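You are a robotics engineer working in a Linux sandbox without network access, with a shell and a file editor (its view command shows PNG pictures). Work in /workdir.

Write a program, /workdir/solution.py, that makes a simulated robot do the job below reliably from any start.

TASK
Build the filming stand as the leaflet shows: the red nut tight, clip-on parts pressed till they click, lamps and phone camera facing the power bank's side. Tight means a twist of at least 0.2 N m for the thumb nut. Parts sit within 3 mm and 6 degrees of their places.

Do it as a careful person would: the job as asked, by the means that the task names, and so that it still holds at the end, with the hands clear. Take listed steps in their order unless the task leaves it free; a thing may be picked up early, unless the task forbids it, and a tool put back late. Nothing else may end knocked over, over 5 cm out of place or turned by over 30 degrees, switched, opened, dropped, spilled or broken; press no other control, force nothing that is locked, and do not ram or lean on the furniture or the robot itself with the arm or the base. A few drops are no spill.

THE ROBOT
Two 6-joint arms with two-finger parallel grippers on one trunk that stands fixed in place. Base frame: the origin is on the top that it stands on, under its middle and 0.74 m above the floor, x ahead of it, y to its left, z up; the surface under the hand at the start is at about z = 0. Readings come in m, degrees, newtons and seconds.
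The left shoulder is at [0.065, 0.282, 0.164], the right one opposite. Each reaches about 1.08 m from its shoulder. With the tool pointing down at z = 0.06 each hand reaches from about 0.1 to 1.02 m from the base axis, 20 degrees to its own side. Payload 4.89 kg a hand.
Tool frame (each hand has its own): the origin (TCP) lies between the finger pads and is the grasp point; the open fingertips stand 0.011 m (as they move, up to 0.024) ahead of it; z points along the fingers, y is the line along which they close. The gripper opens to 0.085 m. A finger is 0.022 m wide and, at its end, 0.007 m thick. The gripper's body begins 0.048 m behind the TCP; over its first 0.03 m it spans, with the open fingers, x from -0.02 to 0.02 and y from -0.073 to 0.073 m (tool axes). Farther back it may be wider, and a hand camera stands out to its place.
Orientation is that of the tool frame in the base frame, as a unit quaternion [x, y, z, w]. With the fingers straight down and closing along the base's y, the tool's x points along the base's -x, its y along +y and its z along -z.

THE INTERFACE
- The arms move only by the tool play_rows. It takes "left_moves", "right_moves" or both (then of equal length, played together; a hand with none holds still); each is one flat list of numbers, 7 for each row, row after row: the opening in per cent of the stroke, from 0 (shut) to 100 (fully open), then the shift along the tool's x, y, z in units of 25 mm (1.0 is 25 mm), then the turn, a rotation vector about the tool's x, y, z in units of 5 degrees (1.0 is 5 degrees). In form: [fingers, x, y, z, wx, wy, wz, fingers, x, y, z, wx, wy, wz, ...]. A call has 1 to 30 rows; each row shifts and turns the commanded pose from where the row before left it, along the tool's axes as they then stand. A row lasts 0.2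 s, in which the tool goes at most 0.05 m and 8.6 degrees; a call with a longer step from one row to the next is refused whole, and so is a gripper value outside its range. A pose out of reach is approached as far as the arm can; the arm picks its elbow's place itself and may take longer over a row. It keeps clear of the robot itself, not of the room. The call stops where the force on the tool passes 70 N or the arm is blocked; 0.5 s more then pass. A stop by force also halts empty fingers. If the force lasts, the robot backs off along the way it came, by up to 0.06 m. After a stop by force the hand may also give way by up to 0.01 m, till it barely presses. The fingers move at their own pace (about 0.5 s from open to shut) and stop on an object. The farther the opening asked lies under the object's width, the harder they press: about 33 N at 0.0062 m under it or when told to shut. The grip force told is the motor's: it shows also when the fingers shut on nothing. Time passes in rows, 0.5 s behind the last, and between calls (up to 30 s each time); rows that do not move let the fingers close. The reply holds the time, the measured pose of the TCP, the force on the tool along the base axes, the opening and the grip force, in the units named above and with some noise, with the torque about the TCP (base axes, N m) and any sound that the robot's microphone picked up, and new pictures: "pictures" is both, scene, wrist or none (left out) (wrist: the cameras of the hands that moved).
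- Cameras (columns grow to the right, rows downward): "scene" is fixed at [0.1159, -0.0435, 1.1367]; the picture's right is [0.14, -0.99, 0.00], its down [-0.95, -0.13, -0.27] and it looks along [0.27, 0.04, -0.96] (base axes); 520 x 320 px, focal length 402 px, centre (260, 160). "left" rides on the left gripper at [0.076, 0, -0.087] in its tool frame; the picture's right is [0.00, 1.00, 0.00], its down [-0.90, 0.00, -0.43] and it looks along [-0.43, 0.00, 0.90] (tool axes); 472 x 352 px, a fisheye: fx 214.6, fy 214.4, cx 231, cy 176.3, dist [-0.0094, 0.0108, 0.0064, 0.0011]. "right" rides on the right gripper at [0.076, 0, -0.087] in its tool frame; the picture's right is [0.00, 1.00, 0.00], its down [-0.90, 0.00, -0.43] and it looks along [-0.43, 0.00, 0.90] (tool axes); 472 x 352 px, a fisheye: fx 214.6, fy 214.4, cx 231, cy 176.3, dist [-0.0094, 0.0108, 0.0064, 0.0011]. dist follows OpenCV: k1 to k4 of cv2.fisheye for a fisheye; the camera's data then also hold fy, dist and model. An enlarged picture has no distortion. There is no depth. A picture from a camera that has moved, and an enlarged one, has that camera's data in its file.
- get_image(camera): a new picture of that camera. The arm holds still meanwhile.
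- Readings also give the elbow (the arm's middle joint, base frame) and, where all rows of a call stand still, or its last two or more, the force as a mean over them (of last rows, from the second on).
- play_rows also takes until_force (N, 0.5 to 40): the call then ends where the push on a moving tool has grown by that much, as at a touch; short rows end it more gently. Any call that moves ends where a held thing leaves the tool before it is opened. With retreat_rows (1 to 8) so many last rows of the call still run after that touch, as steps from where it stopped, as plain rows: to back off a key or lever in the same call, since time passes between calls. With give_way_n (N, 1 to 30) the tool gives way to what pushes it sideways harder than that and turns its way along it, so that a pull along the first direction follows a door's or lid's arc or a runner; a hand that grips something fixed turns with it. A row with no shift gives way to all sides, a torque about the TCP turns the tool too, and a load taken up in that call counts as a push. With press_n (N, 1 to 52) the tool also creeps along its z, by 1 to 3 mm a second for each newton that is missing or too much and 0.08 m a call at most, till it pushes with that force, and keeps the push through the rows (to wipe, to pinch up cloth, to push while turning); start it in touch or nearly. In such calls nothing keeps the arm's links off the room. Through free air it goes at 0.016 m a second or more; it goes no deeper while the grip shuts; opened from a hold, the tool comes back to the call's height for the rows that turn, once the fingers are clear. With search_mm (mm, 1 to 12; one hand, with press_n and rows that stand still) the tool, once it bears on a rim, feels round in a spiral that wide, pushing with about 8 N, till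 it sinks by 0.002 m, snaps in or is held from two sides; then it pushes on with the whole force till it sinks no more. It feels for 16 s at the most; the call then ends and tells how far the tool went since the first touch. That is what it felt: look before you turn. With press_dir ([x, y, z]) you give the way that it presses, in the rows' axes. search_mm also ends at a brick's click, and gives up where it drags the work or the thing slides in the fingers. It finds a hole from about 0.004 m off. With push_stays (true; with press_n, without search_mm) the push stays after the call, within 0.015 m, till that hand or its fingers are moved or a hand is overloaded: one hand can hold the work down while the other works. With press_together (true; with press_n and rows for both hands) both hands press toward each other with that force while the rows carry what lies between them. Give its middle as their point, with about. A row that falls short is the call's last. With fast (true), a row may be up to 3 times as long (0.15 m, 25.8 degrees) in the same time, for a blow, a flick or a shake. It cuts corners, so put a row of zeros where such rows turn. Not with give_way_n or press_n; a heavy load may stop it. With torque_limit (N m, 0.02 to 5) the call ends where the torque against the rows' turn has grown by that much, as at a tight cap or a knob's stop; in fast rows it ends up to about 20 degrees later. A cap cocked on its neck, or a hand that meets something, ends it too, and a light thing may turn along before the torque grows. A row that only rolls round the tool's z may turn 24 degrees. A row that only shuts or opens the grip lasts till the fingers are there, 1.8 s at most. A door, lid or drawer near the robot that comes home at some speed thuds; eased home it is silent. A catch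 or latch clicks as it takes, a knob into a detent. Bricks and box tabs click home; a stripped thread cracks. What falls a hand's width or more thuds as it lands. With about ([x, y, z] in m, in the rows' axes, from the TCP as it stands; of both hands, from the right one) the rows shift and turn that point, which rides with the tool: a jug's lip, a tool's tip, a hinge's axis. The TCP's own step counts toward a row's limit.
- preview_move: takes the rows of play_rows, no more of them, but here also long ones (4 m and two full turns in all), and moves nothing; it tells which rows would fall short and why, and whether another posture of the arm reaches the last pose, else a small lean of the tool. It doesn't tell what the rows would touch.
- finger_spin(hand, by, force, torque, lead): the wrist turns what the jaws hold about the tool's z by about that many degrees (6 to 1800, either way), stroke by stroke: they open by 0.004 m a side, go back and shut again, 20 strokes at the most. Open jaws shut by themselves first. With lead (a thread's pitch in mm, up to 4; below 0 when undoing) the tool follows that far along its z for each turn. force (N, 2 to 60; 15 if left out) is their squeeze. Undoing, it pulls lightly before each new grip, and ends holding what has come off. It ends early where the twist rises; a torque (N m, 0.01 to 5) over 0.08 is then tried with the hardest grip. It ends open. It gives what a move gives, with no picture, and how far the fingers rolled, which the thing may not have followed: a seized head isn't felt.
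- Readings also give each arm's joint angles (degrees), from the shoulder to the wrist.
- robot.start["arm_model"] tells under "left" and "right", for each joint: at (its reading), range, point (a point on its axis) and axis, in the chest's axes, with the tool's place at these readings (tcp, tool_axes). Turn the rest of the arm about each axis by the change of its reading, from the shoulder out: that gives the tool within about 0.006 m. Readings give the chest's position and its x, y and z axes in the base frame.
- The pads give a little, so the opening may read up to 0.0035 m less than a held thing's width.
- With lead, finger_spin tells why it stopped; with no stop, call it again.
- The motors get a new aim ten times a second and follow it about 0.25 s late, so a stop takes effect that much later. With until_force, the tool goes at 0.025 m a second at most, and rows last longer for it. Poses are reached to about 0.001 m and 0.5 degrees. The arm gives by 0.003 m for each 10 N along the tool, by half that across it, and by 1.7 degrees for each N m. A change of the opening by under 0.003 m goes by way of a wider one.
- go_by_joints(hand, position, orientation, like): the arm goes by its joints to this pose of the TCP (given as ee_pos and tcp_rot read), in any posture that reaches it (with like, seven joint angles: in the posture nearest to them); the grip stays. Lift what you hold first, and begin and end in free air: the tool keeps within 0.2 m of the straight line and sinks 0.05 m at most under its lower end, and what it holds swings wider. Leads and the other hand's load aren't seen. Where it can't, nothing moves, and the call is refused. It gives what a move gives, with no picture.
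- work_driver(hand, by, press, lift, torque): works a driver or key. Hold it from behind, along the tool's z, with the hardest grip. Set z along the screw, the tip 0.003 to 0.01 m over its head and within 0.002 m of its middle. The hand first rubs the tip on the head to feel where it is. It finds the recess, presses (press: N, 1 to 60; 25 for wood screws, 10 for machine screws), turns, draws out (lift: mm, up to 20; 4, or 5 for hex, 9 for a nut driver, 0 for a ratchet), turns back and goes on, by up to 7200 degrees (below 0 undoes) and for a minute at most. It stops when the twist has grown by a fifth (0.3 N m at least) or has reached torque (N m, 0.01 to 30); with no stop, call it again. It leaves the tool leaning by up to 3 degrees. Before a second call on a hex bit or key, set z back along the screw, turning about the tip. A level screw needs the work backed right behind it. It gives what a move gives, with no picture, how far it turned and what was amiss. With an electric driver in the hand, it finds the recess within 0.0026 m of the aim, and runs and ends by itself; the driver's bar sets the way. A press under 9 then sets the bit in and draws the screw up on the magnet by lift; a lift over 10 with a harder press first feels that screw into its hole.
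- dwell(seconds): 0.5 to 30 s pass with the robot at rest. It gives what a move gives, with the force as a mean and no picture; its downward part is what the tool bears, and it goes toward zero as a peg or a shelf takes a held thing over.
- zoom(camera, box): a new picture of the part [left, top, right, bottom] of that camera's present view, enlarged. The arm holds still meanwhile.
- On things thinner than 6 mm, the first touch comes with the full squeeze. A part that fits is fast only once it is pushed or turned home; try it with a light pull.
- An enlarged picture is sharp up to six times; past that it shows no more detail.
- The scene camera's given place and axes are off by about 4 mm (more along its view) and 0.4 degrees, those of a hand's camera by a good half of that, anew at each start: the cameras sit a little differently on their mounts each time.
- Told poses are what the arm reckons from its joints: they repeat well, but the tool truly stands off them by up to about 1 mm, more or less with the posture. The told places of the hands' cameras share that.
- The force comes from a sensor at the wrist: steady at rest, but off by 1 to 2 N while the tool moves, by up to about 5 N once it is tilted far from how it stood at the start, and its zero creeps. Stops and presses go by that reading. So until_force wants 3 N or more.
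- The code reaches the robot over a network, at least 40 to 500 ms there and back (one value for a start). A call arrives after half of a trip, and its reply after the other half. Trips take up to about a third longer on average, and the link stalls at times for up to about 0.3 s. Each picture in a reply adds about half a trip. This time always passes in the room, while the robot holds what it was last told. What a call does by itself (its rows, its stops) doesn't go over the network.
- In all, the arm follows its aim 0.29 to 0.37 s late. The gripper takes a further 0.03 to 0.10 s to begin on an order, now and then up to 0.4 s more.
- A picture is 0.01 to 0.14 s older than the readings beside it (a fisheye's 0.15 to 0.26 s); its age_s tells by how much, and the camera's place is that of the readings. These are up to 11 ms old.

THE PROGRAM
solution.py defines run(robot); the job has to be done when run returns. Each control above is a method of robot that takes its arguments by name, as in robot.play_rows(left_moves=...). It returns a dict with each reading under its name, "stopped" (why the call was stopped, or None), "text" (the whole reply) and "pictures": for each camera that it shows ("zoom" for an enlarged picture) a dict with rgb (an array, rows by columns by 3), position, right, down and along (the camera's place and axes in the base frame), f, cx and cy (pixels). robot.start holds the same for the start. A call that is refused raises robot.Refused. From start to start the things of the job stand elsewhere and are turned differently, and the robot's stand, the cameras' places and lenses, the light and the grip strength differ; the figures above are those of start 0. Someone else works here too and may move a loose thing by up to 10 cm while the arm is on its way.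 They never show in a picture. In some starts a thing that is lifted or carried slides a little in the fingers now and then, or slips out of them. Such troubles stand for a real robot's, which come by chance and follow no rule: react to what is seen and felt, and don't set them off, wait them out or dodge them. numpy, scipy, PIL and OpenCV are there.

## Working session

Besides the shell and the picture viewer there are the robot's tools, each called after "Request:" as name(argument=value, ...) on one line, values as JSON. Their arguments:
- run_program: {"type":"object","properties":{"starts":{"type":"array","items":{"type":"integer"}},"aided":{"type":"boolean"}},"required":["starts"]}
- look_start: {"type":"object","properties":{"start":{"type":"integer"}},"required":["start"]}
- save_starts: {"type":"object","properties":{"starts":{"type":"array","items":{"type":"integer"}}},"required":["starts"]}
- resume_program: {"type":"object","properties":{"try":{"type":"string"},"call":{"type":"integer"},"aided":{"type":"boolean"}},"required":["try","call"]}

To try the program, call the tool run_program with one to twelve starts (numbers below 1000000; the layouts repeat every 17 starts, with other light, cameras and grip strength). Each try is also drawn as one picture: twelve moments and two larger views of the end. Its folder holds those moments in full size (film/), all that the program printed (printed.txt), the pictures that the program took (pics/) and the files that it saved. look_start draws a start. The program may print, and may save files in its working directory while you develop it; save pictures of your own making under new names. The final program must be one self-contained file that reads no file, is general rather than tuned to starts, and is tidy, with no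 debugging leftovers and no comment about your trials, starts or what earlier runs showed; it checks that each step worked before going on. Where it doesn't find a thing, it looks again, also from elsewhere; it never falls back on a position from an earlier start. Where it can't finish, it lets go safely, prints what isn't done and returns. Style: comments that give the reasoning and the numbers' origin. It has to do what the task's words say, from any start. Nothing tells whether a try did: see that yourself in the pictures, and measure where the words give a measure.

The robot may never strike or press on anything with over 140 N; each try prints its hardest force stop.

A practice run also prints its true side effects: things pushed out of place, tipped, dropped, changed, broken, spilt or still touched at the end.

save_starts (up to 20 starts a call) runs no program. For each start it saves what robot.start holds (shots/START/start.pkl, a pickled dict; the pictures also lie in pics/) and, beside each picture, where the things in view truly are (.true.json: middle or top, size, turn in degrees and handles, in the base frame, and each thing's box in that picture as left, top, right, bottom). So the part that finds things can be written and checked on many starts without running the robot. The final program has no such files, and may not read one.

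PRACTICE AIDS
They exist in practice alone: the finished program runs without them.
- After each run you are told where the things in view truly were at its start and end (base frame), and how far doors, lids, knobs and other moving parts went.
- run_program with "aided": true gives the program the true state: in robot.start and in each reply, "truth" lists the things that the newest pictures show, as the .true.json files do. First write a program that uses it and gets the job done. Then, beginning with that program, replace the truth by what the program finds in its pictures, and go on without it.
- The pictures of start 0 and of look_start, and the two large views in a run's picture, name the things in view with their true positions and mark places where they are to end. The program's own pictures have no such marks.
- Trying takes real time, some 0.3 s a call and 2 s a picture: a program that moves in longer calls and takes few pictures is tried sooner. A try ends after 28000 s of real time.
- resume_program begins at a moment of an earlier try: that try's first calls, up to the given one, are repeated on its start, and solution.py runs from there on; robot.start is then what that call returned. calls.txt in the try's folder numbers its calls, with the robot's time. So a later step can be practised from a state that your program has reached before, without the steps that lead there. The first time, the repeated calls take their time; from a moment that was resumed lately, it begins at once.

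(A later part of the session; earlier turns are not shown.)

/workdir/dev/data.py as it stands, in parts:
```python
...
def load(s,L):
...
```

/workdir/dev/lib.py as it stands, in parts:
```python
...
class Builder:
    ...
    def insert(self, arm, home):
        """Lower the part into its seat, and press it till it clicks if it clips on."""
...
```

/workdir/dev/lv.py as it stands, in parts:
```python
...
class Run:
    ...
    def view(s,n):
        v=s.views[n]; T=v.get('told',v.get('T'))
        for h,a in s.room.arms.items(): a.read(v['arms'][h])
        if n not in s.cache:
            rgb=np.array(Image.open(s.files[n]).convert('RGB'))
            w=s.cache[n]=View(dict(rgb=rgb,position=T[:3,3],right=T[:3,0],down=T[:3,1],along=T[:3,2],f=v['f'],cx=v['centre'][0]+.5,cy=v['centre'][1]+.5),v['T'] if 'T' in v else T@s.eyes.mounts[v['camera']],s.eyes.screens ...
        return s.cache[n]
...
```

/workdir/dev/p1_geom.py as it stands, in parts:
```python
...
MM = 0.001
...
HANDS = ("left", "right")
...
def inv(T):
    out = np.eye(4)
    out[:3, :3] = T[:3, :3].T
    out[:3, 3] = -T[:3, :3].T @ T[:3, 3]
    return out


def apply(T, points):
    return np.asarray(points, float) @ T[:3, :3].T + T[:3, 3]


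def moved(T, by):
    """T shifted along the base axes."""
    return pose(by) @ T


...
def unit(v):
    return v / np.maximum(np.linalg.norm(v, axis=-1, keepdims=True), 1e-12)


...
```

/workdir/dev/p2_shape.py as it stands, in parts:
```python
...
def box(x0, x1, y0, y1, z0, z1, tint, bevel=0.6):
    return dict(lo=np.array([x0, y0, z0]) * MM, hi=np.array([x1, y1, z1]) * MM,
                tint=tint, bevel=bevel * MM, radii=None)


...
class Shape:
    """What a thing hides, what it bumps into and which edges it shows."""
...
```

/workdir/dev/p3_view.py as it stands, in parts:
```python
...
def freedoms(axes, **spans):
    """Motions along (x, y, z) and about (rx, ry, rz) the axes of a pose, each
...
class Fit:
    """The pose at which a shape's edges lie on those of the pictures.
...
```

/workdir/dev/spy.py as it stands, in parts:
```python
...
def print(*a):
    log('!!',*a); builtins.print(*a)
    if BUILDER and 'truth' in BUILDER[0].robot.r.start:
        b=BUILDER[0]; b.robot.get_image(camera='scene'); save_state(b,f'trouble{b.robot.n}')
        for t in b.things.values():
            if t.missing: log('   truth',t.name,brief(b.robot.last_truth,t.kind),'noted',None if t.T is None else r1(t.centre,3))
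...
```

```bash
cd /workdir; cat dev/spy.py dev/x_basic.py dev/truth.py dev/flow.py dev/fake.py dev/data.py dev/lv.py dev/ed.py dev/state.py dev/build.sh
```

```text
# ---------------- development only ----------------
import pickle, time, traceback
LOG=open('log.txt','w'); REC=open('rec.pkl','wb'); T0=time.time(); VERBOSE=[False]
def log(*a):
    LOG.write(' '.join(map(str,a))+'\n'); LOG.flush()
def rec(**k): pickle.dump(k,REC); REC.flush()
def r1(v,k=1): return np.round(np.asarray(v,float),k).tolist()
def things_of(t): return sum([v if isinstance(v,list) else v['things'] for v in t.values()],[]) if isinstance(t,dict) else t
class Spy:
    def __init__(s,robot):
        s.r=robot; s.start=robot.start; s.Refused=robot.Refused; s.n=0; s.last_truth=[]; s.note(robot.start); s.keys=set(robot.start)
        rec(kind='start',start={k:v for k,v in robot.start.items()})
    def note(s,reply):
        if reply.get('truth'): s.last_truth=things_of(reply['truth'])
    def __getattr__(s,name):
        f=getattr(s.r,name)
        def call(**k):
            r=f(**k); s.n+=1; s.note(r)
            o={a:(r1(b,2) if isinstance(b,(list,tuple,np.ndarray,float)) else b) for a,b in k.items() if not a.endswith('moves')}
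            new={k for k in set(r)-s.keys if not any(w in k for w in ('times','row','joints allow','mean','heard','taken'))}; s.keys|=new
            if new: log('   new keys',{a:str(r[a])[:80] for a in new if a!='truth'})
            heard=[str(r['heard'])] if r.get('heard') else []
            if name in('play_rows','dwell'):
                h='left' if 'left_moves' in k else 'right'
                rec(kind='move',n=s.n,hand=h,opts=o,t=r['t'],pos=r[h+'_ee_pos'],rot=r[h+'_tcp_rot'],F=r[h+'_wrist_force'],M=r[h+'_torque'],w=r[h+'_opening'],stopped=r['stopped'],heard=r.get('heard'),rows=k.get(h+'_moves'))
                if r['stopped'] or heard or 'search_mm' in k or VERBOSE[0]:
                    log(f"   #{s.n} t{r['t']:.0f} {h[0]} {o or ''} p{r1(np.array(r[h+'_ee_pos'])/MM)} F{r1(r[h+'_wrist_force'])} M{r1(r[h+'_torque'],2)} w{r[h+'_opening']/MM:.1f}",(r['stopped'] or '').replace('the force on the tool changed by as much as was asked','touch').replace(f' ({h} hand)','').split('; the commanded')[0],[x[:200] for x in heard] or '')
                if 'search_mm' in k: log('      ',[l[:300] for l in r['text'].split('\n') if not l.startswith(('left','right','truth','chest','t:'))][:6])
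            elif heard: log(f'   #{s.n} {name} heard',heard)
            return r
        return call
def diff(A,B,axes=None):
    """B relative to A: shift mm, turn deg, in the axes"""
    R=(A if axes is None else axes)[:3,:3]
    return f"{r1(R.T@(B[:3,3]-A[:3,3])/MM)} {r1(R.T@A[:3,:3]@turn_of(inv(A)@B)/DEG)}"
def scene_state(room): return dict(T={n:t.T for n,t in room.things.items()},missing={n:t.missing for n,t in room.things.items()},host={n:t.host and t.host.name for n,t in room.things.items()})
_take=Eyes.take
def take(self,camera,window):
    v=_take(self,camera,window); v.n=self.robot.n
    rec(kind='view',n=v.n,T=v.T,f=v.f,centre=v.centre,camera=camera,truth=self.robot.last_truth,arms={h:{q:w for q,w in a.reply.items() if q.startswith(h)} for h,a in self.room.arms.items()})
    return v
Eyes.take=take
_fit=Scout.fit; _count=itertools.count()
def fit(self,thing,views,axes=None,searched=3,**spans):
    before=thing.T; fit=_fit(self,thing,views,axes,searched,**spans); k=next(_count)
    log(f"  look{k} {thing.name}{' held' if axes is not None else ''}: {diff(before,fit.T,axes)} score {fit.score:.2f} sup {fit.support:.2f} seen {fit.seen:.2f} f{views[-1].f:.0f}")
    rec(kind='fit',k=k,views=[v.n for v in views],mounts=dict(self.eyes.mounts),name=thing.name,before=before,after=fit.T,spans=spans,axes=axes,searched=searched,**scene_state(self.room))
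    return fit
Scout.fit=fit
TRUE={'cast foot':'foot','power bank':'power bank','cross bar':'bar','purple phone':'phone','blue filter':'blue filter','orange filter':'orange filter','square column':'column','thumb nut':'nut','phone cradle':'cradle','video lamp':'lamp','microphone':'microphone','foam windshield':'windshield','leaflet':'leaflet','slotted block':'block','bar rest':'bar rest'}
def brief(ts,kind): return [(t['centre'],t['yaw'],'tilt',t.get('tilt'),t['foot_top_z']) for t in ts if TRUE.get(t['name'])==kind]
_spot=Scout.spot
def spot(self,thing,views,area=TABLE):
    state=scene_state(self.room); merit=[]
    global locate; _locate=locate
    def l2(*a,**k): r=_locate(*a,**k); merit.append(r[0]); return r
    locate=l2
    try: ok=_spot(self,thing,views,area)
    finally: locate=_locate
    rec(kind='spot',views=[v.n for v in views],mounts=dict(self.eyes.mounts),name=thing.name,area=area,ok=ok,after=thing.T,**state)
    msg=f"  spot {thing.name} {max(merit):.2f} {ok} {r1(thing.centre,3) if ok else ''} yaw {yaw_of(thing.T)/DEG if ok else 0:.0f} lean {lean_of(thing.T)/DEG if ok else 0:.0f}"
    truth=self.room.robot.r.start.get('truth')
    if area is TABLE and truth and 'true_poses' in globals():
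        tr=true_poses(things_of(truth)); W=[tr[n] for n in tr if n==thing.name or (thing.kind=='lamp' and 'lamp' in n)]
        if W:
            if thing.kind=='lamp' and not ok:
                W=[max(W,key=lambda W:min([1]+[np.linalg.norm(W[:3,3]-t.T[:3,3]) for t in self.room.things.values() if t.kind=='lamp' and not t.missing]))]
            W=min(W,key=lambda W:np.linalg.norm(W[:3,3]-thing.T[:3,3])) if ok else W[0]
            sym=360/{'bar rest':2}.get(thing.kind,TURNS.get(thing.kind,1))
            d=np.linalg.norm(apply(W,thing.shape.centre)-thing.centre)/MM if ok else 999
            a=0 if not ok or thing.shape.round.all() else ((yaw_of(thing.T)-yaw_of(W))/DEG+sym/2)%sym-sym/2
            if d>4 and thing.kind!='leaflet' or abs(a)>4 or d>15:
                log(msg,f'*** WRONG {d:.0f} mm {a:.0f} deg')
                if globals().get('SUBST') and thing.kind not in('bar',): self.room.shift(thing,W); ok=True
            return ok
    log(msg); return ok
Scout.spot=spot
def traced(cls,name,before=None,after=None):
    f=getattr(cls,name)
    def g(self,*a,**k):
        if before: before(self,*a,**k)
        r=f(self,*a,**k)
        if after: after(self,r,*a,**k)
        return r
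    setattr(cls,name,g)
traced(Builder,'grasp',after=lambda b,r,arm,th,grip: log(f'  picked {th.name} {arm.hand} tilt {grip.tilt/DEG:.0f} w{arm.width/MM:.1f} F{r1(arm.force)}'))
traced(Builder,'put_down',after=lambda b,r,*a: log('  put down'))
traced(Builder,'mount',before=lambda b,th: (log('==',th.name,'call',b.robot.n,f'{time.time()-T0:.0f}s clicks',b.clicks()),save_state(b,th.name.replace(' ',''))))
_insert=Builder.insert
def insert(self,arm,home,*a):
    try: return _insert(self,arm,home,*a)
    finally: log(f'  inserted: off {diff(home,arm.T,np.eye(4))}')
Builder.insert=insert
BUILDER=[]
import builtins
def print(*a):
    log('!!',*a); builtins.print(*a)
    if BUILDER and 'truth' in BUILDER[0].robot.r.start:
        b=BUILDER[0]; b.robot.get_image(camera='scene'); save_state(b,f'trouble{b.robot.n}')
        for t in b.things.values():
            if t.missing: log('   truth',t.name,brief(b.robot.last_truth,t.kind),'noted',None if t.T is None else r1(t.centre,3))
def save_state(b,name):
    room=b.room
    pickle.dump(dict(scene_state(room),mounts=b.scout.eyes.mounts,call=b.robot.n,sounds={h:a.sounds for h,a in room.arms.items()},
        start={k:v for k,v in b.robot.start.items() if k!='pictures'}|{'pictures':{c:dict(p,rgb=np.zeros_like(p['rgb'])) for c,p in b.robot.start['pictures'].items()}},
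        arms={h:(a.order,a.load and a.load.name,a.hold,a.width) for h,a in room.arms.items()}),open(f'state_{name}.pkl','wb'))
def begin(robot):
    """a Builder, restored from STATE if this is a resumed try"""
    robot=Spy(robot)
    if 'STATE' not in globals():
        BUILDER.append(Builder(robot)); return BUILDER[0]
    import base64,zlib
    st=pickle.loads(zlib.decompress(base64.b64decode(STATE))); robot.start=st['start']; robot.n=st['call']; rec(kind='start',start=st['start'])
    b=Builder(robot); room=b.room; room.least_swing={}; BUILDER.append(b)
    now=robot.dwell(seconds=0.5)
    for k,t in room.things.items(): t.T=st['T'][k]; t.host=room.things.get(st['host'][k]); t.missing=st['missing'][k]
    for h,a in room.arms.items():
        a.order,load,a.hold,a.width=st['arms'][h]; a.load=room.things.get(load); a.read(now); a.aim=a.T; a.sounds=st['sounds'][h]
    b.scout.eyes.mounts.update(st['mounts']); b.scout.survey=lambda: None
    return b
SUBST=True
traced(Builder,'screw_down',before=lambda *a: VERBOSE.__setitem__(0,True),after=lambda *a: VERBOSE.__setitem__(0,False))
def _after(b,r,th):
    arm=min(b.room.arms.values(),key=lambda a:np.linalg.norm(a.T[:3,3]-th.centre))
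    b.scout.fit(th,b.scout.look(arm,th,th.centre),x=0.003,y=0.003,z=0.006,rz=5*DEG,rx=3*DEG,ry=3*DEG)
    log('   truth',brief(b.robot.last_truth,th.kind),'noted',r1(th.centre,4))
traced(Builder,'mount',after=_after)
def run(robot):
    b=begin(robot)
    try:
        b.build(); log('DONE',b.robot.n,f'{time.time()-T0:.0f}s clicks',b.clicks())
    except Trouble as e: print('GAVE UP',e)
    except Exception: log(traceback.format_exc())
TRUE={"cast foot":"foot","power bank":"power bank","cross bar":"bar","purple phone":"phone","blue filter":"blue filter","orange filter":"orange filter","square column":"column","thumb nut":"nut","phone cradle":"cradle","video lamp":"lamp","microphone":"microphone","foam windshield":"windshield","leaflet":"leaflet","slotted block":"block","bar rest":"bar rest"}
def true_poses(things):
    out={}
    seen=set()
    for t in things:
        key=(t['name'],tuple(t['centre']))
        if key in seen or t['name'] not in TRUE: continue
        seen.add(key)
        k=TRUE[t['name']]; c=t['centre']
        T=flat(c[0],c[1],t['foot_top_z'][0],t['yaw']*DEG)
        if k=='lamp':
            T=T@pose((0,0.0038,0)); k='left lamp' if 'left lamp' not in out else 'right lamp'
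        if k=='leaflet': T=T@pose((0,-0.0945,0.002),(55*DEG,0,0))
        if k=='bar': T[2,3]=c[2]-0.01
        out[k]=T
    return out

"""Whole job offline: kinematics only, vision and contact stubbed. flow.py layouts... (>=100: random layouts)"""
import sys,time,pickle,traceback; sys.path.insert(0,'/workdir/dev')
import lib as L, fake, numpy as np
from lib import *
LAY=pickle.load(open('/workdir/dev/layouts.pkl','rb'))
def layout(s):
    if s<100: return dict(LAY[s])
    rng=np.random.default_rng(s); base=dict(LAY[s%17]); out={n:base[n] for n in ('leaflet','bar','bar rest','block','phone','blue filter','orange filter')}
    th={n:Thing(n) for n in NAMES}
    for n in ['foot']+[n for n in base if n not in out and n!='foot']:
        for k in range(5000):
            T=flat(rng.uniform(.15,.35),rng.uniform(-.1,.1),0,rng.uniform(-3.14,3.14)) if n=='foot' else flat(rng.uniform(.1,.56),rng.uniform(-.48,.48),0,rng.uniform(-3.14,3.14))
            pts=np.vstack([apply(W,th[m].skin) for m,W in out.items()]+[apply(W,sh.skin(.01)) for sh,W in POST[:1]])*(1,1,0)+(0,0,.002)
            p=apply(T,th[n].skin)
            if shape_gap(th[n].shape,T,pts,within=.05)>(0.02 if k<2000 else 0.005) and np.hypot(p[:,0]-.06,abs(p[:,1])-.42).min()>(0.24 if n=='column' else 0.095): break
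        out[n]=T
    return out
def play(s,tweak=None):
    robot=fake.Fake(s%17,L); truth=layout(s); notes=[]
    if tweak: tweak(truth)
    class S(Scout):
        def spot(self,th,views,area=TABLE): self.room.shift(th,truth[th.name]); return True
        def confirm(self,*a): return True
        def look_in_hand(self,arm): return True
    class B(Builder):
        def grasp(self,arm,th,grip):
            notes.append(f'{th.name[:6]}:{arm.hand[0]}{grip.width/MM:.0f}'+(f'/{grip.tilt/DEG:.0f}' if grip.tilt else ''))
            robot.width[arm.hand]=grip.width; Builder.grasp(self,arm,th,grip)
        def let_go(self,arm,w): Builder.let_go(arm,w); robot.width[arm.hand]=0
        def insert(self,arm,home): arm.follow([home])
        def screw_down(self,arm,home): pass
        def put_down(self,arm):
            notes.append('DOWN'); push=arm.push; arm.push=lambda d,f: push(0.01,f); r=Builder.put_down(self,arm); del arm.push; return r
    L.print=lambda *a: notes.append('!!'+' '.join(map(str,a)))
    b=B(robot); b.scout=S(b.room); b.scout.eyes.calibrate=lambda *a: None; t0=time.time()
    try: b.build()
    except Trouble as e: notes.append(f'*** {e}')
    except Exception: notes.append(traceback.format_exc())
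    print(s,f'{time.time()-t0:.0f}s calls {robot.calls}',' '.join(notes),flush=True)
    return b
if __name__=='__main__':
    for s in map(int,sys.argv[1:]): play(s)
"""Kinematic stand-in for the robot (no physics, blank pictures) for planning tests."""
import pickle, json, numpy as np
from scipy.spatial.transform import Rotation
def truth_of(s):
    return sum([json.load(open(f'/workdir/shots/{s}/pics/000_{c}.true.json'))['things'] for c in ('scene','left','right')],[])
class Fake:
    class Refused(Exception): pass
    def __init__(self,s,L):
        self.L=L; self.start=pickle.load(open(f'/workdir/shots/{s}/start.pkl','rb')); self.start['truth']=truth_of(s)
        self.state={k:v for k,v in self.start.items() if k.startswith(('left','right'))}
        self.link={h:L.Linkage(self.start,h) for h in L.HANDS}
        self.T={h:L.pose(self.start[h+'_ee_pos'],Rotation.from_quat(self.start[h+'_tcp_rot']).as_rotvec()) for h in L.HANDS}
        self.in_tool={h:L.inv(self.T[h])@L.camera_pose(self.start['pictures'][h]) for h in L.HANDS}
        self.calls=0; self.rows=0; self.width={h:0 for h in L.HANDS}
    def play_rows(self,left_moves=None,right_moves=None,**o):
        L=self.L; self.calls+=1
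        for h,m in (('left',left_moves),('right',right_moves)):
            if m is None: continue
            m=np.array(m).reshape(-1,7); assert len(m)<=30; self.rows+=len(m)
            for r in m:
                assert np.linalg.norm(r[1:4])*0.025<=0.05 and np.linalg.norm(r[4:])*5<=8.6+(16 if abs(r[4:6]).max()<1e-6 else 0),r
                self.T[h]=self.T[h]@L.pose(r[1:4]*0.025,r[4:]*5*L.DEG)
            q=self.link[h].joints(self.T[h]); assert q is not None,self.T[h]
            self.state[h+'_ee_pos']=list(self.T[h][:3,3]); self.state[h+'_tcp_rot']=list(Rotation.from_matrix(self.T[h][:3,:3]).as_quat())
            self.state[h+'_joint angles']=list(np.insert(q,2,0)/L.DEG); self.state[h+'_opening']=max(self.width[h],m[-1,0]/100*0.085)
        return dict(self.state,stopped=None,text='')
    def preview_move(self,**o): return dict(text='every row is in reach')
    def zoom(self,camera,box):
        T=self.T[camera]@self.in_tool[camera]
        return dict(pictures=dict(zoom=dict(rgb=np.zeros((8,8,3),'uint8'),position=T[:3,3],right=T[:3,0],down=T[:3,1],along=T[:3,2],f=300,cx=4,cy=4)))
"""Offline access to the survey data (dev/sets)."""
import pickle, glob, numpy as np, sys
sys.path.insert(0,'/workdir/dev')
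import fake
ALL=sorted(int(p.split('/')[-1][:-4]) for p in glob.glob('/workdir/dev/sets/*.pkl'))
def load(s,L):
    d=pickle.load(open(f'/workdir/dev/sets/{s}.pkl','rb'))
    robot=fake.Fake(s%17,L); robot.start=d['start']
    room=L.Room(robot); scout=L.Scout(room); views=[]
    for v in d['views']:
        for h,a in room.arms.items(): a.read(v['arms'][h])
        views.append(L.View(dict(rgb=v['rgb'],f=v['f'],cx=v['centre'][0]+.5,cy=v['centre'][1]+.5),v['T'],scout.eyes.screens()))
    return room,scout,views,d['truth']
"""Offline access to a run's records: R=Run('runs/022_start1'); R.view(n), R.fit(k), R.sheet(ks)"""
import sys,pickle,glob; sys.path.insert(0,'/workdir/dev')
from lib import *
import lib as L, fake, grid
from PIL import Image, ImageDraw
def diff(A,B,axes=None):
    R=(A if axes is None else axes)[:3,:3]
    return f"{np.round(R.T@(B[:3,3]-A[:3,3])/MM,1)} {np.round(R.T@A[:3,:3]@turn_of(inv(A)@B)/DEG,1)}"
def overlay(view,items,others=()):
    im=(255*(view.rgb/255.)**0.6).astype('uint8')
    for shape,T in items:
        t=Trace(view,shape,T,others,0.001)
        for p,o in zip(t.pixels,t.outline):
            x,y=np.rint(p).astype(int); im[y:y+2,x:x+2]=(255,0,0) if o else (0,200,255)
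    return im
def sheet(ims,cols=4,scale=0.7,labels=None,out='/tmp/g.png'):
    w=int(472*scale); rows=(len(ims)+cols-1)//cols; S=Image.new('RGB',(cols*w,rows*w))
    for k,im in enumerate(ims):
        im=Image.fromarray(im); r=w/max(im.size); im=im.resize((int(im.size[0]*r),int(im.size[1]*r)),Image.LANCZOS)
        if labels: ImageDraw.Draw(im).text((2,2),str(labels[k]),fill=(255,255,0))
        S.paste(im,(k%cols*w,k//cols*w))
    S.save(out)
class Run:
    def __init__(s,d):
        d=d if '/' in d else glob.glob(f'/workdir/runs/{d}')[0]
        s.d=d; s.recs=[]; f=open(d+'/rec.pkl','rb')
        while True:
            try: s.recs.append(pickle.load(f))
            except Exception: break
        s.of=lambda kind:[r for r in s.recs if r['kind']==kind]
        s.start=s.of('start')[-1]['start']; robot=fake.Fake(0,L); robot.start=s.start
        s.room=Room(robot); s.scout=Scout(s.room); s.eyes=s.scout.eyes; s.views={r['n']:r for r in s.of('view')}; s.fits=s.of('fit'); s.spots=s.of('spot'); s.cache={}
        files=sorted(glob.glob(d+'/pics/*_zoom.png'),key=lambda p:int(p.split('/')[-1].split('_')[0]))
        s.files=dict(zip(sorted(s.views),files[len(files)-len(s.views):] if len(files)>len(s.views)+1 else files))
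    def view(s,n):
        v=s.views[n]; T=v.get('told',v.get('T'))
        for h,a in s.room.arms.items(): a.read(v['arms'][h])
        if n not in s.cache:
            rgb=np.array(Image.open(s.files[n]).convert('RGB'))
            w=s.cache[n]=View(dict(rgb=rgb,position=T[:3,3],right=T[:3,0],down=T[:3,1],along=T[:3,2],f=v['f'],cx=v['centre'][0]+.5,cy=v['centre'][1]+.5),v['T'] if 'T' in v else T@s.eyes.mounts[v['camera']],s.eyes.screens()); w.camera=v['camera']; w.n=n; w.truth=v['truth']
        return s.cache[n]
    def load(s,r):
        """set the room as it was for a fit or spot record; returns thing, views"""
        s.eyes.mounts.update(r['mounts'])
        for n,t in s.room.things.items(): t.T=r['T'][n]; t.missing=r['missing'][n]; t.host=s.room.things.get(r['host'][n])
        return s.room.things[r['name']],[s.view(n) for n in r['views']]
    def pictures(s,k):
        r=s.fits[k]; th,views=s.load(r)
        return [overlay(v,[(th.shape,r['after'])],s.room.around(th)) for v in views]
    def sheet(s,ks,**o):
        ims=[(k,im) for k in ks for im in s.pictures(k)]
        sheet([i for _,i in ims],labels=[k for k,_ in ims],**o)
def sub(path,old,new,count=1):
    s=open('/workdir/dev/'+path).read(); assert s.count(old)>=1,(path,old[:60]); assert count!=1 or s.count(old)==1,(path,'many',old[:60])
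    open('/workdir/dev/'+path,'w').write(s.replace(old,new))
def cut(path,start,end,new=''):
    s=open('/workdir/dev/'+path).read(); a=s.index(start); b=len(s) if end is None else s.index(end,a)
    open('/workdir/dev/'+path,'w').write(s[:a]+new+s[b:])
"""state.py runs/xxx/state_foo.pkl -> /tmp/state.py"""
import sys,pickle,zlib,base64,numpy as np,re
st=pickle.load(open(sys.argv[1],'rb'))
if 'start' not in st: st['start']=pickle.load(open('/workdir/shots/%d/start.pkl'%int(re.search(r'start(\d+)',sys.argv[1])[1]),'rb'))
for p in st['start']['pictures'].values(): p['rgb']=np.zeros_like(p['rgb'])
open('/tmp/state.py','w').write('STATE="%s"\n'%base64.b64encode(zlib.compress(pickle.dumps(st))).decode()); print('call',st['call'])
#!/bin/bash
# build.sh [extra.py]: lib.py = parts; solution.py = parts + extra
cd /workdir; cat dev/p[0-9]_*.py dev/q[0-9]_*.py > dev/lib.py; cat dev/lib.py "$@" > solution.py
```

```bash
cd /workdir; cat dev/x_pads.py dev/mkdata.py; ls runs/023_start43 runs/023_start43/pics | head -30; tail -5 runs/022_start5/log.txt; cat /tmp/t.py
```

```text
def run(robot):
    b=begin(robot); robot=b.robot; room=b.room; sc=b.scout; eyes=sc.eyes
    try:
        tr=true_poses(things_of(robot.r.start['truth']))
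        for n,T in tr.items(): room.shift(room.things[n],T)
        foot=room.things['foot']
        views=sc.overview(); room.least_swing={}
        out=dict(survey=[v.n for v in views],truth=tr)
        for h,arm in room.arms.items():
            out[h+'pads']=[eyes.close_up(h,apply(arm.T,[(x,s*y,z) for x in (-.011,.011) for y in (.0425,.05) for z in (-.027,.011)]),10).n for s in (-1,1)]
        for h,arm in room.arms.items():
            tv=[]
            for yaw in (0, 100, -100, 180, 50, -50, 140, -140):
                T = tool_down(foot.T[:3, 3] + (0, 0, 0.19), yaw * DEG) @ pose((-0.04, 0, 0))
                if len(tv) < 3 and sc.visit(arm, T):
                    tv.append(eyes.close_up(h, foot.points).n); log(h,yaw)
            out[h+'foot']=tv
            out[h+'pads2']=[eyes.close_up(h,apply(arm.T,[(x,s*y,z) for x in (-.011,.011) for y in (.0425,.05) for z in (-.027,.011)]),10).n for s in (-1,1)]
            room.park(arm)
        rec(kind='pads',**out)
        for t in room.things.values(): t.missing=True
        dice=np.random.default_rng(int(abs(robot.start['right_ee_pos'][0]*1e4)+robot.start['pictures']['left']['f']*100)); n=0
        while n<45:
            arm=room.arms[HANDS[n%2]]; base=arm.linkage.base
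            if dice.random()<0.7: a=dice.uniform(-100,130)*DEG; r=dice.uniform(.09,.24); at=base*(1,1,0)+(r*np.cos(a),-np.sign(base[1])*r*np.sin(a),dice.uniform(.02,.12))
            else: at=np.array([dice.uniform(.05,.22),dice.uniform(-.15,.15),dice.uniform(.02,.2)])
            G=tool_down(at,dice.uniform(-np.pi,np.pi),dice.choice([0,0,-15,-30,-45,-60,-75,15,30,45,60,75])*DEG)
            poses=[backed(G,d) for d in np.linspace(.12,0,16)]
            if any(arm.linkage.joints(T) is None for T in poses) or room.gap(arm,room.posture(arm,poses[0]),[])<0: continue
            p=room.posture(arm,G); L=p.links
            near=min(ball_gap(np.vstack([L[LINK_OF_BALL>4],p.tool]),L[LINK_OF_BALL<3]),ball_gap(p.tool,L[LINK_OF_BALL==4]),min(shape_gap(s,T,p.balls[:,:3],p.balls[:,3]) for s,T in POST))
            if near>0.035: continue
            top=raised(poses[0],max(0,.35-poses[0][2,3])); sw=room.sweep(arm,arm.T,top)
            if sw is None: continue
            path=[sw[k] for k in np.linspace(0,len(sw)-1,11).round().astype(int)]+[between(top,poses[0],s) for s in (.33,.66)]+poses
            try: text=robot.r.preview_move(**{arm.hand+'_moves':[float(v) for row in arm.rows(path) for v in row]})['text']
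            except robot.Refused as e: text='REFUSED '+str(e)
            rec(kind='preview',hand=arm.hand,path=path,text=text); n+=1
        log('done')
    except Exception: log(traceback.format_exc())
"""One-off: survey views of all runs with calibrated cameras -> dev/sets/N.pkl (uses oldlib)"""
import sys,pickle,os; sys.path.insert(0,'/workdir/dev')
import oldlib; sys.modules['lib']=oldlib
from lv import *
import data
os.makedirs('/workdir/dev/sets',exist_ok=True)
ns=dict(vars(L)); exec(open('/workdir/dev/truth.py').read(),ns)
def save(s,start,views,arms,truth):
    start={k:v for k,v in start.items() if k!='truth'}
    for p in start['pictures'].values(): p['rgb']=np.zeros_like(p['rgb'])
    pickle.dump(dict(start=start,truth=truth,views=[dict(rgb=v.rgb,T=v.T,f=v.f,centre=v.centre,camera=v.camera,arms=a) for v,a in zip(views,arms)]),open(f'/workdir/dev/sets/{s}.pkl','wb'))
for s in range(17,34):
    room,eyes,allv,truth=data.load(s,L); foot=room.things['foot']; foot.T=truth['foot']
    for h in HANDS: eyes.calibrate(h,[v for v in allv if v.camera==h and v.spot=='cal'] or [v for v in allv if v.camera==h],foot)
    vs=[v for v in allv if v.spot!='cal']; save(s,room.robot.start,vs,[v.arms for v in vs],truth)
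for s in (2,4,5,8,11,12):
    R=Run(f'022_start{s}'); R.eyes.mounts.update(R.fits[0]['mounts']); ns_=R.spots[0]['views']
    save(s,R.start,[R.view(n) for n in ns_],[R.views[n]['arms'] for n in ns_],ns['true_poses'](R.start['truth']))
for s in (34,36,38,39,42,43,45,46,48,50):
    R=Run(f'023_start{s}'); p=R.of('pads')[0]; foot=R.room.things['foot']
    for h in HANDS: foot.T=p['truth']['foot']; R.eyes.calibrate(h,[R.view(n) for n in p[h+'foot']],foot)
    save(s,R.start,[R.view(n) for n in p['survey']],[R.views[n]['arms'] for n in p['survey']],p['truth'])
runs/023_start43:
calls.txt
film
film.png
log.txt
pics
printed.txt
rec.pkl
solution.py

runs/023_start43/pics:
000_left.json
000_left.png
000_right.json
000_right.png
000_scene.json
000_scene.png
006_zoom.json
006_zoom.png
007_zoom.json
007_zoom.png
008_zoom.json
008_zoom.png
009_zoom.json
009_zoom.png
010_zoom.json
010_zoom.png
011_zoom.json
011_zoom.png
012_zoom.json
   #603 t1364 r {'until_force': 13} p[372.5, -28.3, 212.1] F[1.3, 0.4, 0.6] M[-0.11, 0.13, -0.04] w31.7 stopped in row 7: touch 
   #604 t1368 r  p[372.0, -28.5, 261.3] F[1.2, 0.6, -2.1] M[-0.18, 0.25, -0.07] w31.7  ['pop']
  inserted: off [2.4, 0.0, 55.2] [0.2, 0.3, 3.1]
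!! Trying again: the windshield stopped 6 mm short of its seat.
!! GAVE UP 8 tries at the windshield failed
import sys,time; sys.path.insert(0,'/workdir/dev')
import lib as L, data, numpy as np, cv2, grid
from lib import *
order=['foot','bar','block','bar rest','left lamp','right lamp','cradle','microphone','power bank','nut','windshield','phone','blue filter','orange filter','column']
for s in map(int,sys.argv[1:]):
    room,eyes,allviews,truth=data.load(s,L)
    views=[v for v in allviews if v.spot!='cal']
    t0=time.time(); line=[]
    def go(n):
        th=room.things[n]; m,T=locate(th,views,room.standing(th)); th.T=T
        if T is None: line.append(f'{n}: NONE'); return
        ts=[truth['left lamp'],truth['right lamp']] if 'lamp' in n else [truth[n]]
        W=min(ts,key=lambda W:np.linalg.norm(W[:3,3]-T[:3,3]))
        d=np.linalg.norm(apply(W,th.shape.centre)-apply(T,th.shape.centre))/MM
        sym={'column':90,'cradle':180,'power bank':180,'blue filter':180,'orange filter':180,'bar rest':180}.get(n,360)
        a=0 if th.shape.round.all() else ((yaw_of(T)-yaw_of(W))/DEG+sym/2)%sym-sym/2
        bad='***' if d>3 or abs(a)>3 else ''
        line.append(f'{bad}{n[:5]} {m:.2f}'+(f' {d:.1f}mm {a:.0f}d' if bad else '')+(f' lean{lean_of(T)/DEG:.0f}' if n=='bar' else ''))
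    for n in ('leaflet','foot'): go(n)
    for h in HANDS:
        eyes.calibrate(h,[v for v in allviews if v.camera==h],room.things['foot'])
        line.append(f"{np.round(eyes.mounts[h][:3,3]/MM,1)}{np.round(turn_of(eyes.mounts[h])/DEG,2)} foot{np.round((room.things['foot'].T-truth['foot'])[:2,3]/MM,1)}")
    line.append('\n   ')
    for n in order[1:]: go(n)
    print(s,f'{time.time()-t0:.0f}s',', '.join(line),flush=True)
```

```bash
cd /workdir; cat > /tmp/c.py <<'EOF'
import sys; sys.path.insert(0,'/workdir/dev')
from lv import *
ims=[];labs=[]
for s in (34,36,38,39,42,43,45,46,48,50):
    R=Run(f'023_start{s}'); p=R.of('pads')[0]; line=[]
    for h in HANDS:
      for key in ('pads','pads2'):
        views=[R.view(n) for n in p[h+key]]; arm=R.room.arms[h]
        for v in views: v.screens=[]
        y=arm.opening/MM/2
        strips = Shape([box(10.9, 11, *sorted((way * (y + 1.87), way * (y + 6.92))), -26.9, 7.1, "pale", 0) for way in (-1, 1)], spacing=1.0)
        ray=unit(arm.T[:3,3]-views[0].eye)
        fits=[Fit(strips, moved(arm.T,d*ray), views, freedoms(arm.T, x=0.004, y=0.005, z=0.004, rx=0.01, ry=0.01, rz=0.01)) for d in (-0.005,0,0.005)]
        best=max(fits,key=lambda f:f.score)
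        line.append(h[0]+' '+'/'.join(f'{f.score:.2f}' for f in fits)+str(np.round(apply(inv(arm.T),best.T[:3,3])/MM,1)))
    print(s,' '.join(line),flush=True)
EOF
timeout 500 python3 /tmp/c.py
```

```text
34 l 0.80/0.97/0.97[-0.1 -0.1  1.8] l 0.77/0.98/0.98[-0.  -0.2  1.8] r 0.68/0.77/0.98[-2.2 -1.   4.6] r 0.59/0.98/0.98[-2.2 -0.9  4.6]
36 l 0.73/0.98/0.98[-1.5 -0.3  2.2] l 0.71/0.98/0.98[-1.5 -0.3  2.1] r 0.98/0.98/0.98[-0.7  1.1 -1.1] r 0.98/0.98/0.98[-0.7  1.1 -1.1]
38 l 0.98/0.98/0.67[ 1.3  0.2 -0.8] l 0.98/0.98/0.98[ 1.3  0.2 -0.8] r 0.98/0.98/0.66[1.8 1.8 0. ] r 0.70/0.98/0.98[ 1.8  1.9 -0.1]
39 l 0.72/0.98/0.98[ 0.4 -0.2  3.4] l 0.74/0.98/0.98[ 0.4 -0.2  3.5] r 0.98/0.98/0.69[ 2.9 -0.3 -2.9] r 0.98/0.98/0.68[ 3.  -0.3 -2.9]
42 l 0.97/0.97/0.65[ 4.1  0.1 -1.8] l 0.98/0.98/0.65[ 4.1  0.  -1.7] r 0.71/0.98/0.98[-0.3 -2.2  5.2] r 0.70/0.98/0.98[-0.3 -2.2  5.2]
43 l 0.98/0.98/0.98[-1.1 -2.   0.4] l 0.98/0.98/0.98[-1.2 -2.   0.4] r 0.98/0.98/0.68[3.1 0.7 0.4] r 0.98/0.98/0.68[3.1 0.7 0.3]
45 l 0.98/0.67/0.65[ 5.4 -2.  -1.7] l 0.97/0.67/0.64[ 5.4 -2.  -1.8] r 0.98/0.98/0.81[ 0.9  0.1 -1.9] r 0.98/0.98/0.80[ 0.9  0.1 -1.9]
46 l 0.95/0.94/0.65[ 1.6  2.3 -2.4] l 0.98/0.98/0.68[ 1.6  2.3 -2.2] r 0.76/0.98/0.98[-0.6  1.4  2.5] r 0.79/0.98/0.98[-0.6  1.4  2.5]
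48 l 0.80/0.96/0.96[ 0.8 -0.6  1.2] l 0.97/0.97/0.97[ 0.9 -0.6  1.3] r 0.78/0.78/0.98[0.5 0.3 3.1] r 0.72/0.73/0.98[0.5 0.3 3.1]
50 l 0.97/0.66/0.43[ 5.5  3.8 -0.7] l 0.98/0.66/0.42[ 5.5  3.8 -0.7] r 0.75/0.97/0.97[-0.  -0.4 -0.4] r 0.98/0.98/0.98[ 0.  -0.4 -0.5]
```

```bash
cd /workdir; python3 - <<'EOF'
import json
seen=set()
for c in ('scene','left','right'):
  for t in json.load(open(f'shots/0/pics/000_{c}.true.json'))['things']:
    if t['name'] not in seen: seen.add(t['name']); print({k:v for k,v in t.items() if k!='box'})
EOF
grep -n "lamp\|windshield\|pop\|snap" runs/022_start5/log.txt | sed -n 1,70p | cut -c1-190
```

```text
{'name': 'cast foot', 'centre': [0.326, 0.092, 0.02], 'size': [0.17, 0.136, 0.04], 'yaw': -178.0, 'tilt': 0, 'foot_top_z': [0.0, 0.04]}
{'name': 'power bank', 'centre': [0.317, 0.432, 0.011], 'size': [0.092, 0.044, 0.022], 'yaw': -46.0, 'tilt': 0, 'foot_top_z': [0.0, 0.022]}
{'name': 'cross bar', 'centre': [0.481, -0.046, 0.022], 'size': [0.3, 0.056, 0.02], 'yaw': -95.0, 'tilt': 0, 'foot_top_z': [0.012, 0.032]}
{'name': 'purple phone', 'centre': [0.472, 0.379, 0.043], 'size': [0.136, 0.008, 0.066], 'yaw': -93.0, 'tilt': 0, 'foot_top_z': [0.01, 0.076]}
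{'name': 'blue filter', 'centre': [0.414, 0.425, 0.044], 'size': [0.046, 0.003, 0.068], 'yaw': -93.0, 'tilt': 0, 'foot_top_z': [0.01, 0.078]}
{'name': 'orange filter', 'centre': [0.41, 0.343, 0.044], 'size': [0.046, 0.003, 0.068], 'yaw': -93.0, 'tilt': 0, 'foot_top_z': [0.01, 0.078]}
{'name': 'square column', 'centre': [0.295, 0.258, 0.064], 'size': [0.036, 0.036, 0.128], 'yaw': 81.0, 'tilt': 0, 'foot_top_z': [0.0, 0.128]}
{'name': 'thumb nut', 'centre': [0.235, -0.036, 0.006], 'size': [0.027, 0.027, 0.011], 'yaw': 50.0, 'tilt': 0, 'foot_top_z': [0.0, 0.011]}
{'name': 'phone cradle', 'centre': [0.12, 0.237, 0.016], 'size': [0.072, 0.02, 0.031], 'yaw': 71.0, 'tilt': 0, 'foot_top_z': [0.0, 0.031]}
{'name': 'video lamp', 'centre': [0.218, -0.382, 0.033], 'size': [0.054, 0.034, 0.066], 'yaw': 37.0, 'tilt': 0, 'foot_top_z': [0.0, 0.066]}
{'name': 'microphone', 'centre': [0.355, -0.203, 0.038], 'size': [0.026, 0.026, 0.075], 'yaw': 62.0, 'tilt': 0, 'foot_top_z': [0.0, 0.075]}
{'name': 'foam windshield', 'centre': [0.186, -0.279, 0.02], 'size': [0.032, 0.032, 0.04], 'yaw': -81.0, 'tilt': 0, 'foot_top_z': [0.0, 0.04]}
{'name': 'leaflet', 'centre': [0.686, 0.161, 0.133], 'size': [0.42, 0.193, 0.265], 'yaw': -92.0, 'tilt': 0, 'foot_top_z': [0.0, 0.265]}
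{'name': 'slotted block', 'centre': [0.441, 0.345, 0.014], 'size': [0.24, 0.1, 0.028], 'yaw': -93.0, 'tilt': 0, 'foot_top_z': [0.0, 0.028]}
{'name': 'bar rest', 'centre': [0.481, -0.046, 0.006], 'size': [0.192, 0.07, 0.012], 'yaw': -95.0, 'tilt': 0, 'foot_top_z': [0.0, 0.012]}
2:  spot left lamp 0.36 True [0.216, -0.411, 0.033] yaw -54 lean 0 *** WRONG 4 mm 12 deg
19:   #128 t277 l {'until_force': 3.5} p[378.4, 26.0, 137.2] F[0.3, -2.7, -2.2] M[0.14, -0.08, -0.02] w35.5 stopped in row 30: touch ['snap']
82:   #250 t561 r {'torque_limit': 0.08} p[378.2, 25.6, 163.0] F[0.0, -0.4, -0.4] M[0.08, 0.08, -0.23] w25.9 stopped in row 9: the torque grew by the amount asked ['pop']
88:   #256 t571 r {'until_force': 7} p[378.1, 25.4, 163.3] F[0.3, -0.4, 0.2] M[0.06, 0.06, 0.01] w25.9 stopped in row 5: touch ['snap']
99:   #293 t643 l {'until_force': 6} p[348.2, 31.1, 172.5] F[-0.5, -0.8, -2.7] M[-0.03, -0.12, -0.02] w19.9 stopped in row 10: touch ['snap']
109:   #324 t700 r {'until_force': 3.5} p[370.4, -34.1, 200.9] F[-0.7, 0.8, -0.8] M[-0.13, -0.03, 0.03] w16.1 stopped in row 18: touch ['snap']
113:== left lamp call 328 1064s clicks 3
114:  look33 left lamp: [-0.5, -1.4, -0.3] [0.0, 0.0, -0.3] score 0.78 sup 0.73 seen 0.94 f1190
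115:  picked left lamp left tilt 0 w54.0 F[-0.2, 0.0, -1.5]
116:  look34 left lamp held: [-0.1, -0.0, 0.0] [0.0, -0.0, -0.0] score 0.65 sup 0.56 seen 0.80 f735
117:  look35 left lamp held: [0.7, 0.1, 1.0] [0.1, 1.9, -0.0] score 0.84 sup 0.82 seen 0.65 f735
119:   #366 t785 l {'until_force': 3.5} p[388.9, 147.8, 192.9] F[-0.9, -0.1, 0.9] M[0.0, -0.12, -0.04] w54.0 stopped in row 17: touch ['snap']
121:  look37 left lamp: [-0.2, -0.2, -0.2] [1.1, 0.1, -0.0] score 0.85 sup 0.72 seen 0.91 f1188
123:== right lamp call 370 1160s clicks 4
124:  look38 right lamp: [1.0, 0.5, -0.3] [0.0, 0.0, -0.2] score 0.90 sup 0.89 seen 0.96 f1186
125:  picked right lamp right tilt 0 w54.0 F[0.5, -0.4, -1.7]
126:  look39 right lamp held: [-0.1, -0.3, -0.0] [0.0, 0.0, 0.0] score 0.78 sup 0.78 seen 0.89 f736
127:  look40 right lamp held: [-0.7, -0.3, -0.2] [0.0, -0.5, -0.1] score 0.81 sup 0.80 seen 0.89 f736
129:   #395 t839 r {'until_force': 3.5} p[347.6, -93.0, 192.2] F[0.1, -0.3, -2.3] M[-0.12, -0.08, -0.03] w54.0 stopped in row 17: touch ['snap, pop']
136:   #402 t870 r  p[348.7, -103.6, 225.5] F[0.2, -0.4, -1.4] M[0.08, 0.03, -0.02] w54.0  ['pop']
138:!! Trying again: the right lamp stopped -7 mm short of its seat.
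139:  look42 right lamp held: [0.0, -0.1, -0.0] [-0.0, 0.0, 0.0] score 0.58 sup 0.48 seen 0.89 f729
140:  look43 right lamp held: [-0.8, -0.1, -2.1] [0.2, -1.5, 0.0] score 0.85 sup 0.84 seen 0.90 f729
143:   #422 t903 r {'until_force': 6} p[345.9, -92.4, 191.0] F[1.2, -1.1, -1.6] M[-0.12, -0.12, -0.11] w54.0 stopped in row 5: touch ['snap']
145:  look45 right lamp: [2.4, 0.4, -2.1] [0.1, 0.4, -0.5] score 0.86 sup 0.84 seen 0.87 f1172
147:== windshield call 426 1328s clicks 4
148:  look46 windshield: [-0.7, 0.1, 0.0] [0.0, 0.0, 0.0] score 0.67 sup 0.60 seen 1.00 f1415
149:  picked windshield right tilt 0 w31.9 F[-0.2, 0.0, -1.5]
150:  look47 windshield held: [-0.2, -0.2, -0.0] [-0.0, -0.0, -0.0] score 0.64 sup 0.57 seen 0.75 f1088
151:  look48 windshield held: [0.7, -0.2, -3.3] [0.0, -6.2, -0.0] score 0.68 sup 0.61 seen 0.73 f1088
153:   #449 t954 r {'until_force': 3.5} p[368.1, -35.9, 216.6] F[0.3, -0.8, 3.0] M[-0.01, -0.06, -0.02] w31.9  ['snap']
162:   #457 t989 r  p[370.0, -36.1, 266.3] F[0.1, -0.2, -0.8] M[0.04, 0.0, -0.03] w31.9  ['pop']
164:!! Trying again: the windshield stopped 4 mm short of its seat.
165:  look50 windshield held: [-0.4, -0.0, -0.1] [-0.0, 0.0, -0.0] score 0.62 sup 0.56 seen 0.75 f1088
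166:  look51 windshield held: [0.9, -0.0, -3.7] [0.0, -6.0, -0.0] score 0.68 sup 0.59 seen 0.72 f1088
168:   #470 t1013 r {'until_force': 3.5} p[364.9, -35.3, 215.8] F[0.3, -0.4, 1.5] M[0.0, -0.02, 0.0] w31.9  ['snap']
177:   #478 t1047 r  p[368.1, -34.8, 266.2] F[0.5, -0.2, -0.9] M[0.05, 0.08, 0.01] w31.9  ['pop']
179:!! Trying again: the windshield stopped 3 mm short of its seat.
180:  look53 windshield held: [-0.0, 0.1, -0.0] [0.0, 0.0, -0.0] score 0.50 sup 0.43 seen 0.75 f1100
181:  look54 windshield held: [1.8, 0.0, -4.9] [-0.0, -6.4, 0.0] score 0.69 sup 0.61 seen 0.72 f1100
187:   #496 t1087 r {'press_n': 8, 'search_mm': 4, 'press_dir': [-0.11, 0.01, 0.99]} p[368.9, -32.2, 215.0] F[0.6, 1.5, -1.2] M[0.01, -0.12, -0.04] w31.9 stopped in row 2: it sank and bears 
188:       ['the right tool went since the first touch: [-0.0011, 0.0004, -0.0072]', 'heard: snap', 'stopped in row 2 (right hand): it sank and bears again, or is held from two sides; the co
191:   #499 t1095 r  p[368.6, -31.9, 261.6] F[0.1, 0.4, -1.3] M[-0.08, 0.01, -0.01] w31.9  ['pop']
193:!! Trying again: the windshield stopped 8 mm short of its seat.
194:  look56 windshield held: [-0.2, 0.1, 0.0] [0.0, -0.0, -0.0] score 0.45 sup 0.37 seen 0.70 f1074
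195:  look57 windshield held: [-0.5, 0.0, -0.4] [-0.0, -4.2, 0.0] score 0.68 sup 0.62 seen 0.74 f1074
201:   #515 t1127 r {'press_n': 8, 'search_mm': 4, 'press_dir': [-0.18, -0.0, 0.98]} p[370.9, -31.0, 214.9] F[1.4, 0.5, -0.5] M[0.01, 0.01, -0.04] w31.9 stopped in row 2: it sank and bears a
202:       ['the right tool went since the first touch: [0.0004, -0.0007, -0.0034]', 'heard: snap', 'stopped in row 2 (right hand): it sank and bears again, or is held from two sides; the co
205:   #518 t1135 r  p[371.4, -31.2, 260.6] F[0.6, 0.4, -1.8] M[-0.11, 0.11, -0.02] w31.9  ['pop']
207:!! Trying again: the windshield stopped 9 mm short of its seat.
208:  look59 windshield held: [-0.1, 0.0, 0.0] [0.0, -0.0, -0.0] score 0.47 sup 0.38 seen 0.74 f1099
209:  look60 windshield held: [-0.4, -0.0, -0.3] [-0.0, -3.1, 0.0] score 0.67 sup 0.61 seen 0.85 f1099
214:   #539 t1174 r {'until_force': 13} p[371.7, -30.9, 213.9] F[1.2, 0.5, 0.6] M[0.04, 0.04, -0.05] w31.9 stopped in row 10: touch ['snap']
219:   #543 t1199 r  p[372.4, -30.0, 259.8] F[1.3, 0.4, -1.5] M[-0.09, 0.22, -0.06] w31.9  ['pop']
221:!! Trying again: the windshield stopped 8 mm short of its seat.
222:  look62 windshield held: [-0.2, -0.1, -0.0] [0.0, -0.0, -0.0] score 0.45 sup 0.34 seen 0.85 f1114
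223:  look63 windshield held: [-0.7, -0.0, 0.3] [0.0, -2.6, -0.0] score 0.65 sup 0.58 seen 0.87 f1114
227:   #558 t1226 r {'until_force': 9} p[369.6, -29.4, 213.4] F[2.2, 0.4, -0.2] M[-0.02, 0.12, -0.05] w31.9 stopped in row 8: touch ['snap']
233:   #563 t1254 r  p[372.8, -28.7, 259.5] F[1.4, 0.4, -1.5] M[-0.13, 0.25, -0.05] w31.7  ['pop']
235:!! Trying again: the windshield stopped 8 mm short of its seat.
236:  look65 windshield held: [0.0, -0.0, 0.0] [-0.0, -0.0, 0.0] score 0.49 sup 0.39 seen 0.87 f1155
237:  look66 windshield held: [-0.5, -0.0, 0.8] [0.0, -1.1, -0.0] score 0.65 sup 0.58 seen 0.82 f1155
240:   #579 t1285 r {'until_force': 6} p[371.1, -28.6, 212.9] F[1.3, 0.8, 0.8] M[-0.1, 0.12, -0.03] w31.7 stopped in row 26: touch ['snap']
247:   #585 t1315 r  p[372.7, -28.7, 260.9] F[1.1, 0.4, -0.9] M[-0.12, 0.18, -0.05] w31.7  ['pop']
249:!! Trying again: the windshield stopped 7 mm short of its seat.
250:  look68 windshield held: [0.3, -0.0, 0.1] [-0.0, -0.0, 0.0] score 0.62 sup 0.54 seen 0.82 f1172
251:  look69 windshield held: [0.8, 0.0, -1.4] [0.0, -2.1, -0.0] score 0.62 sup 0.59 seen 0.76 f1172
254:   #598 t1338 r {'until_force': 6} p[370.6, -28.6, 212.7] F[1.2, 0.0, 0.0] M[-0.11, 0.07, -0.07] w31.7 stopped in row 26: touch ['snap']
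261:   #604 t1368 r  p[372.0, -28.5, 261.3] F[1.2, 0.6, -2.1] M[-0.18, 0.25, -0.07] w31.7  ['pop']
263:!! Trying again: the windshield stopped 6 mm short of its seat.
```

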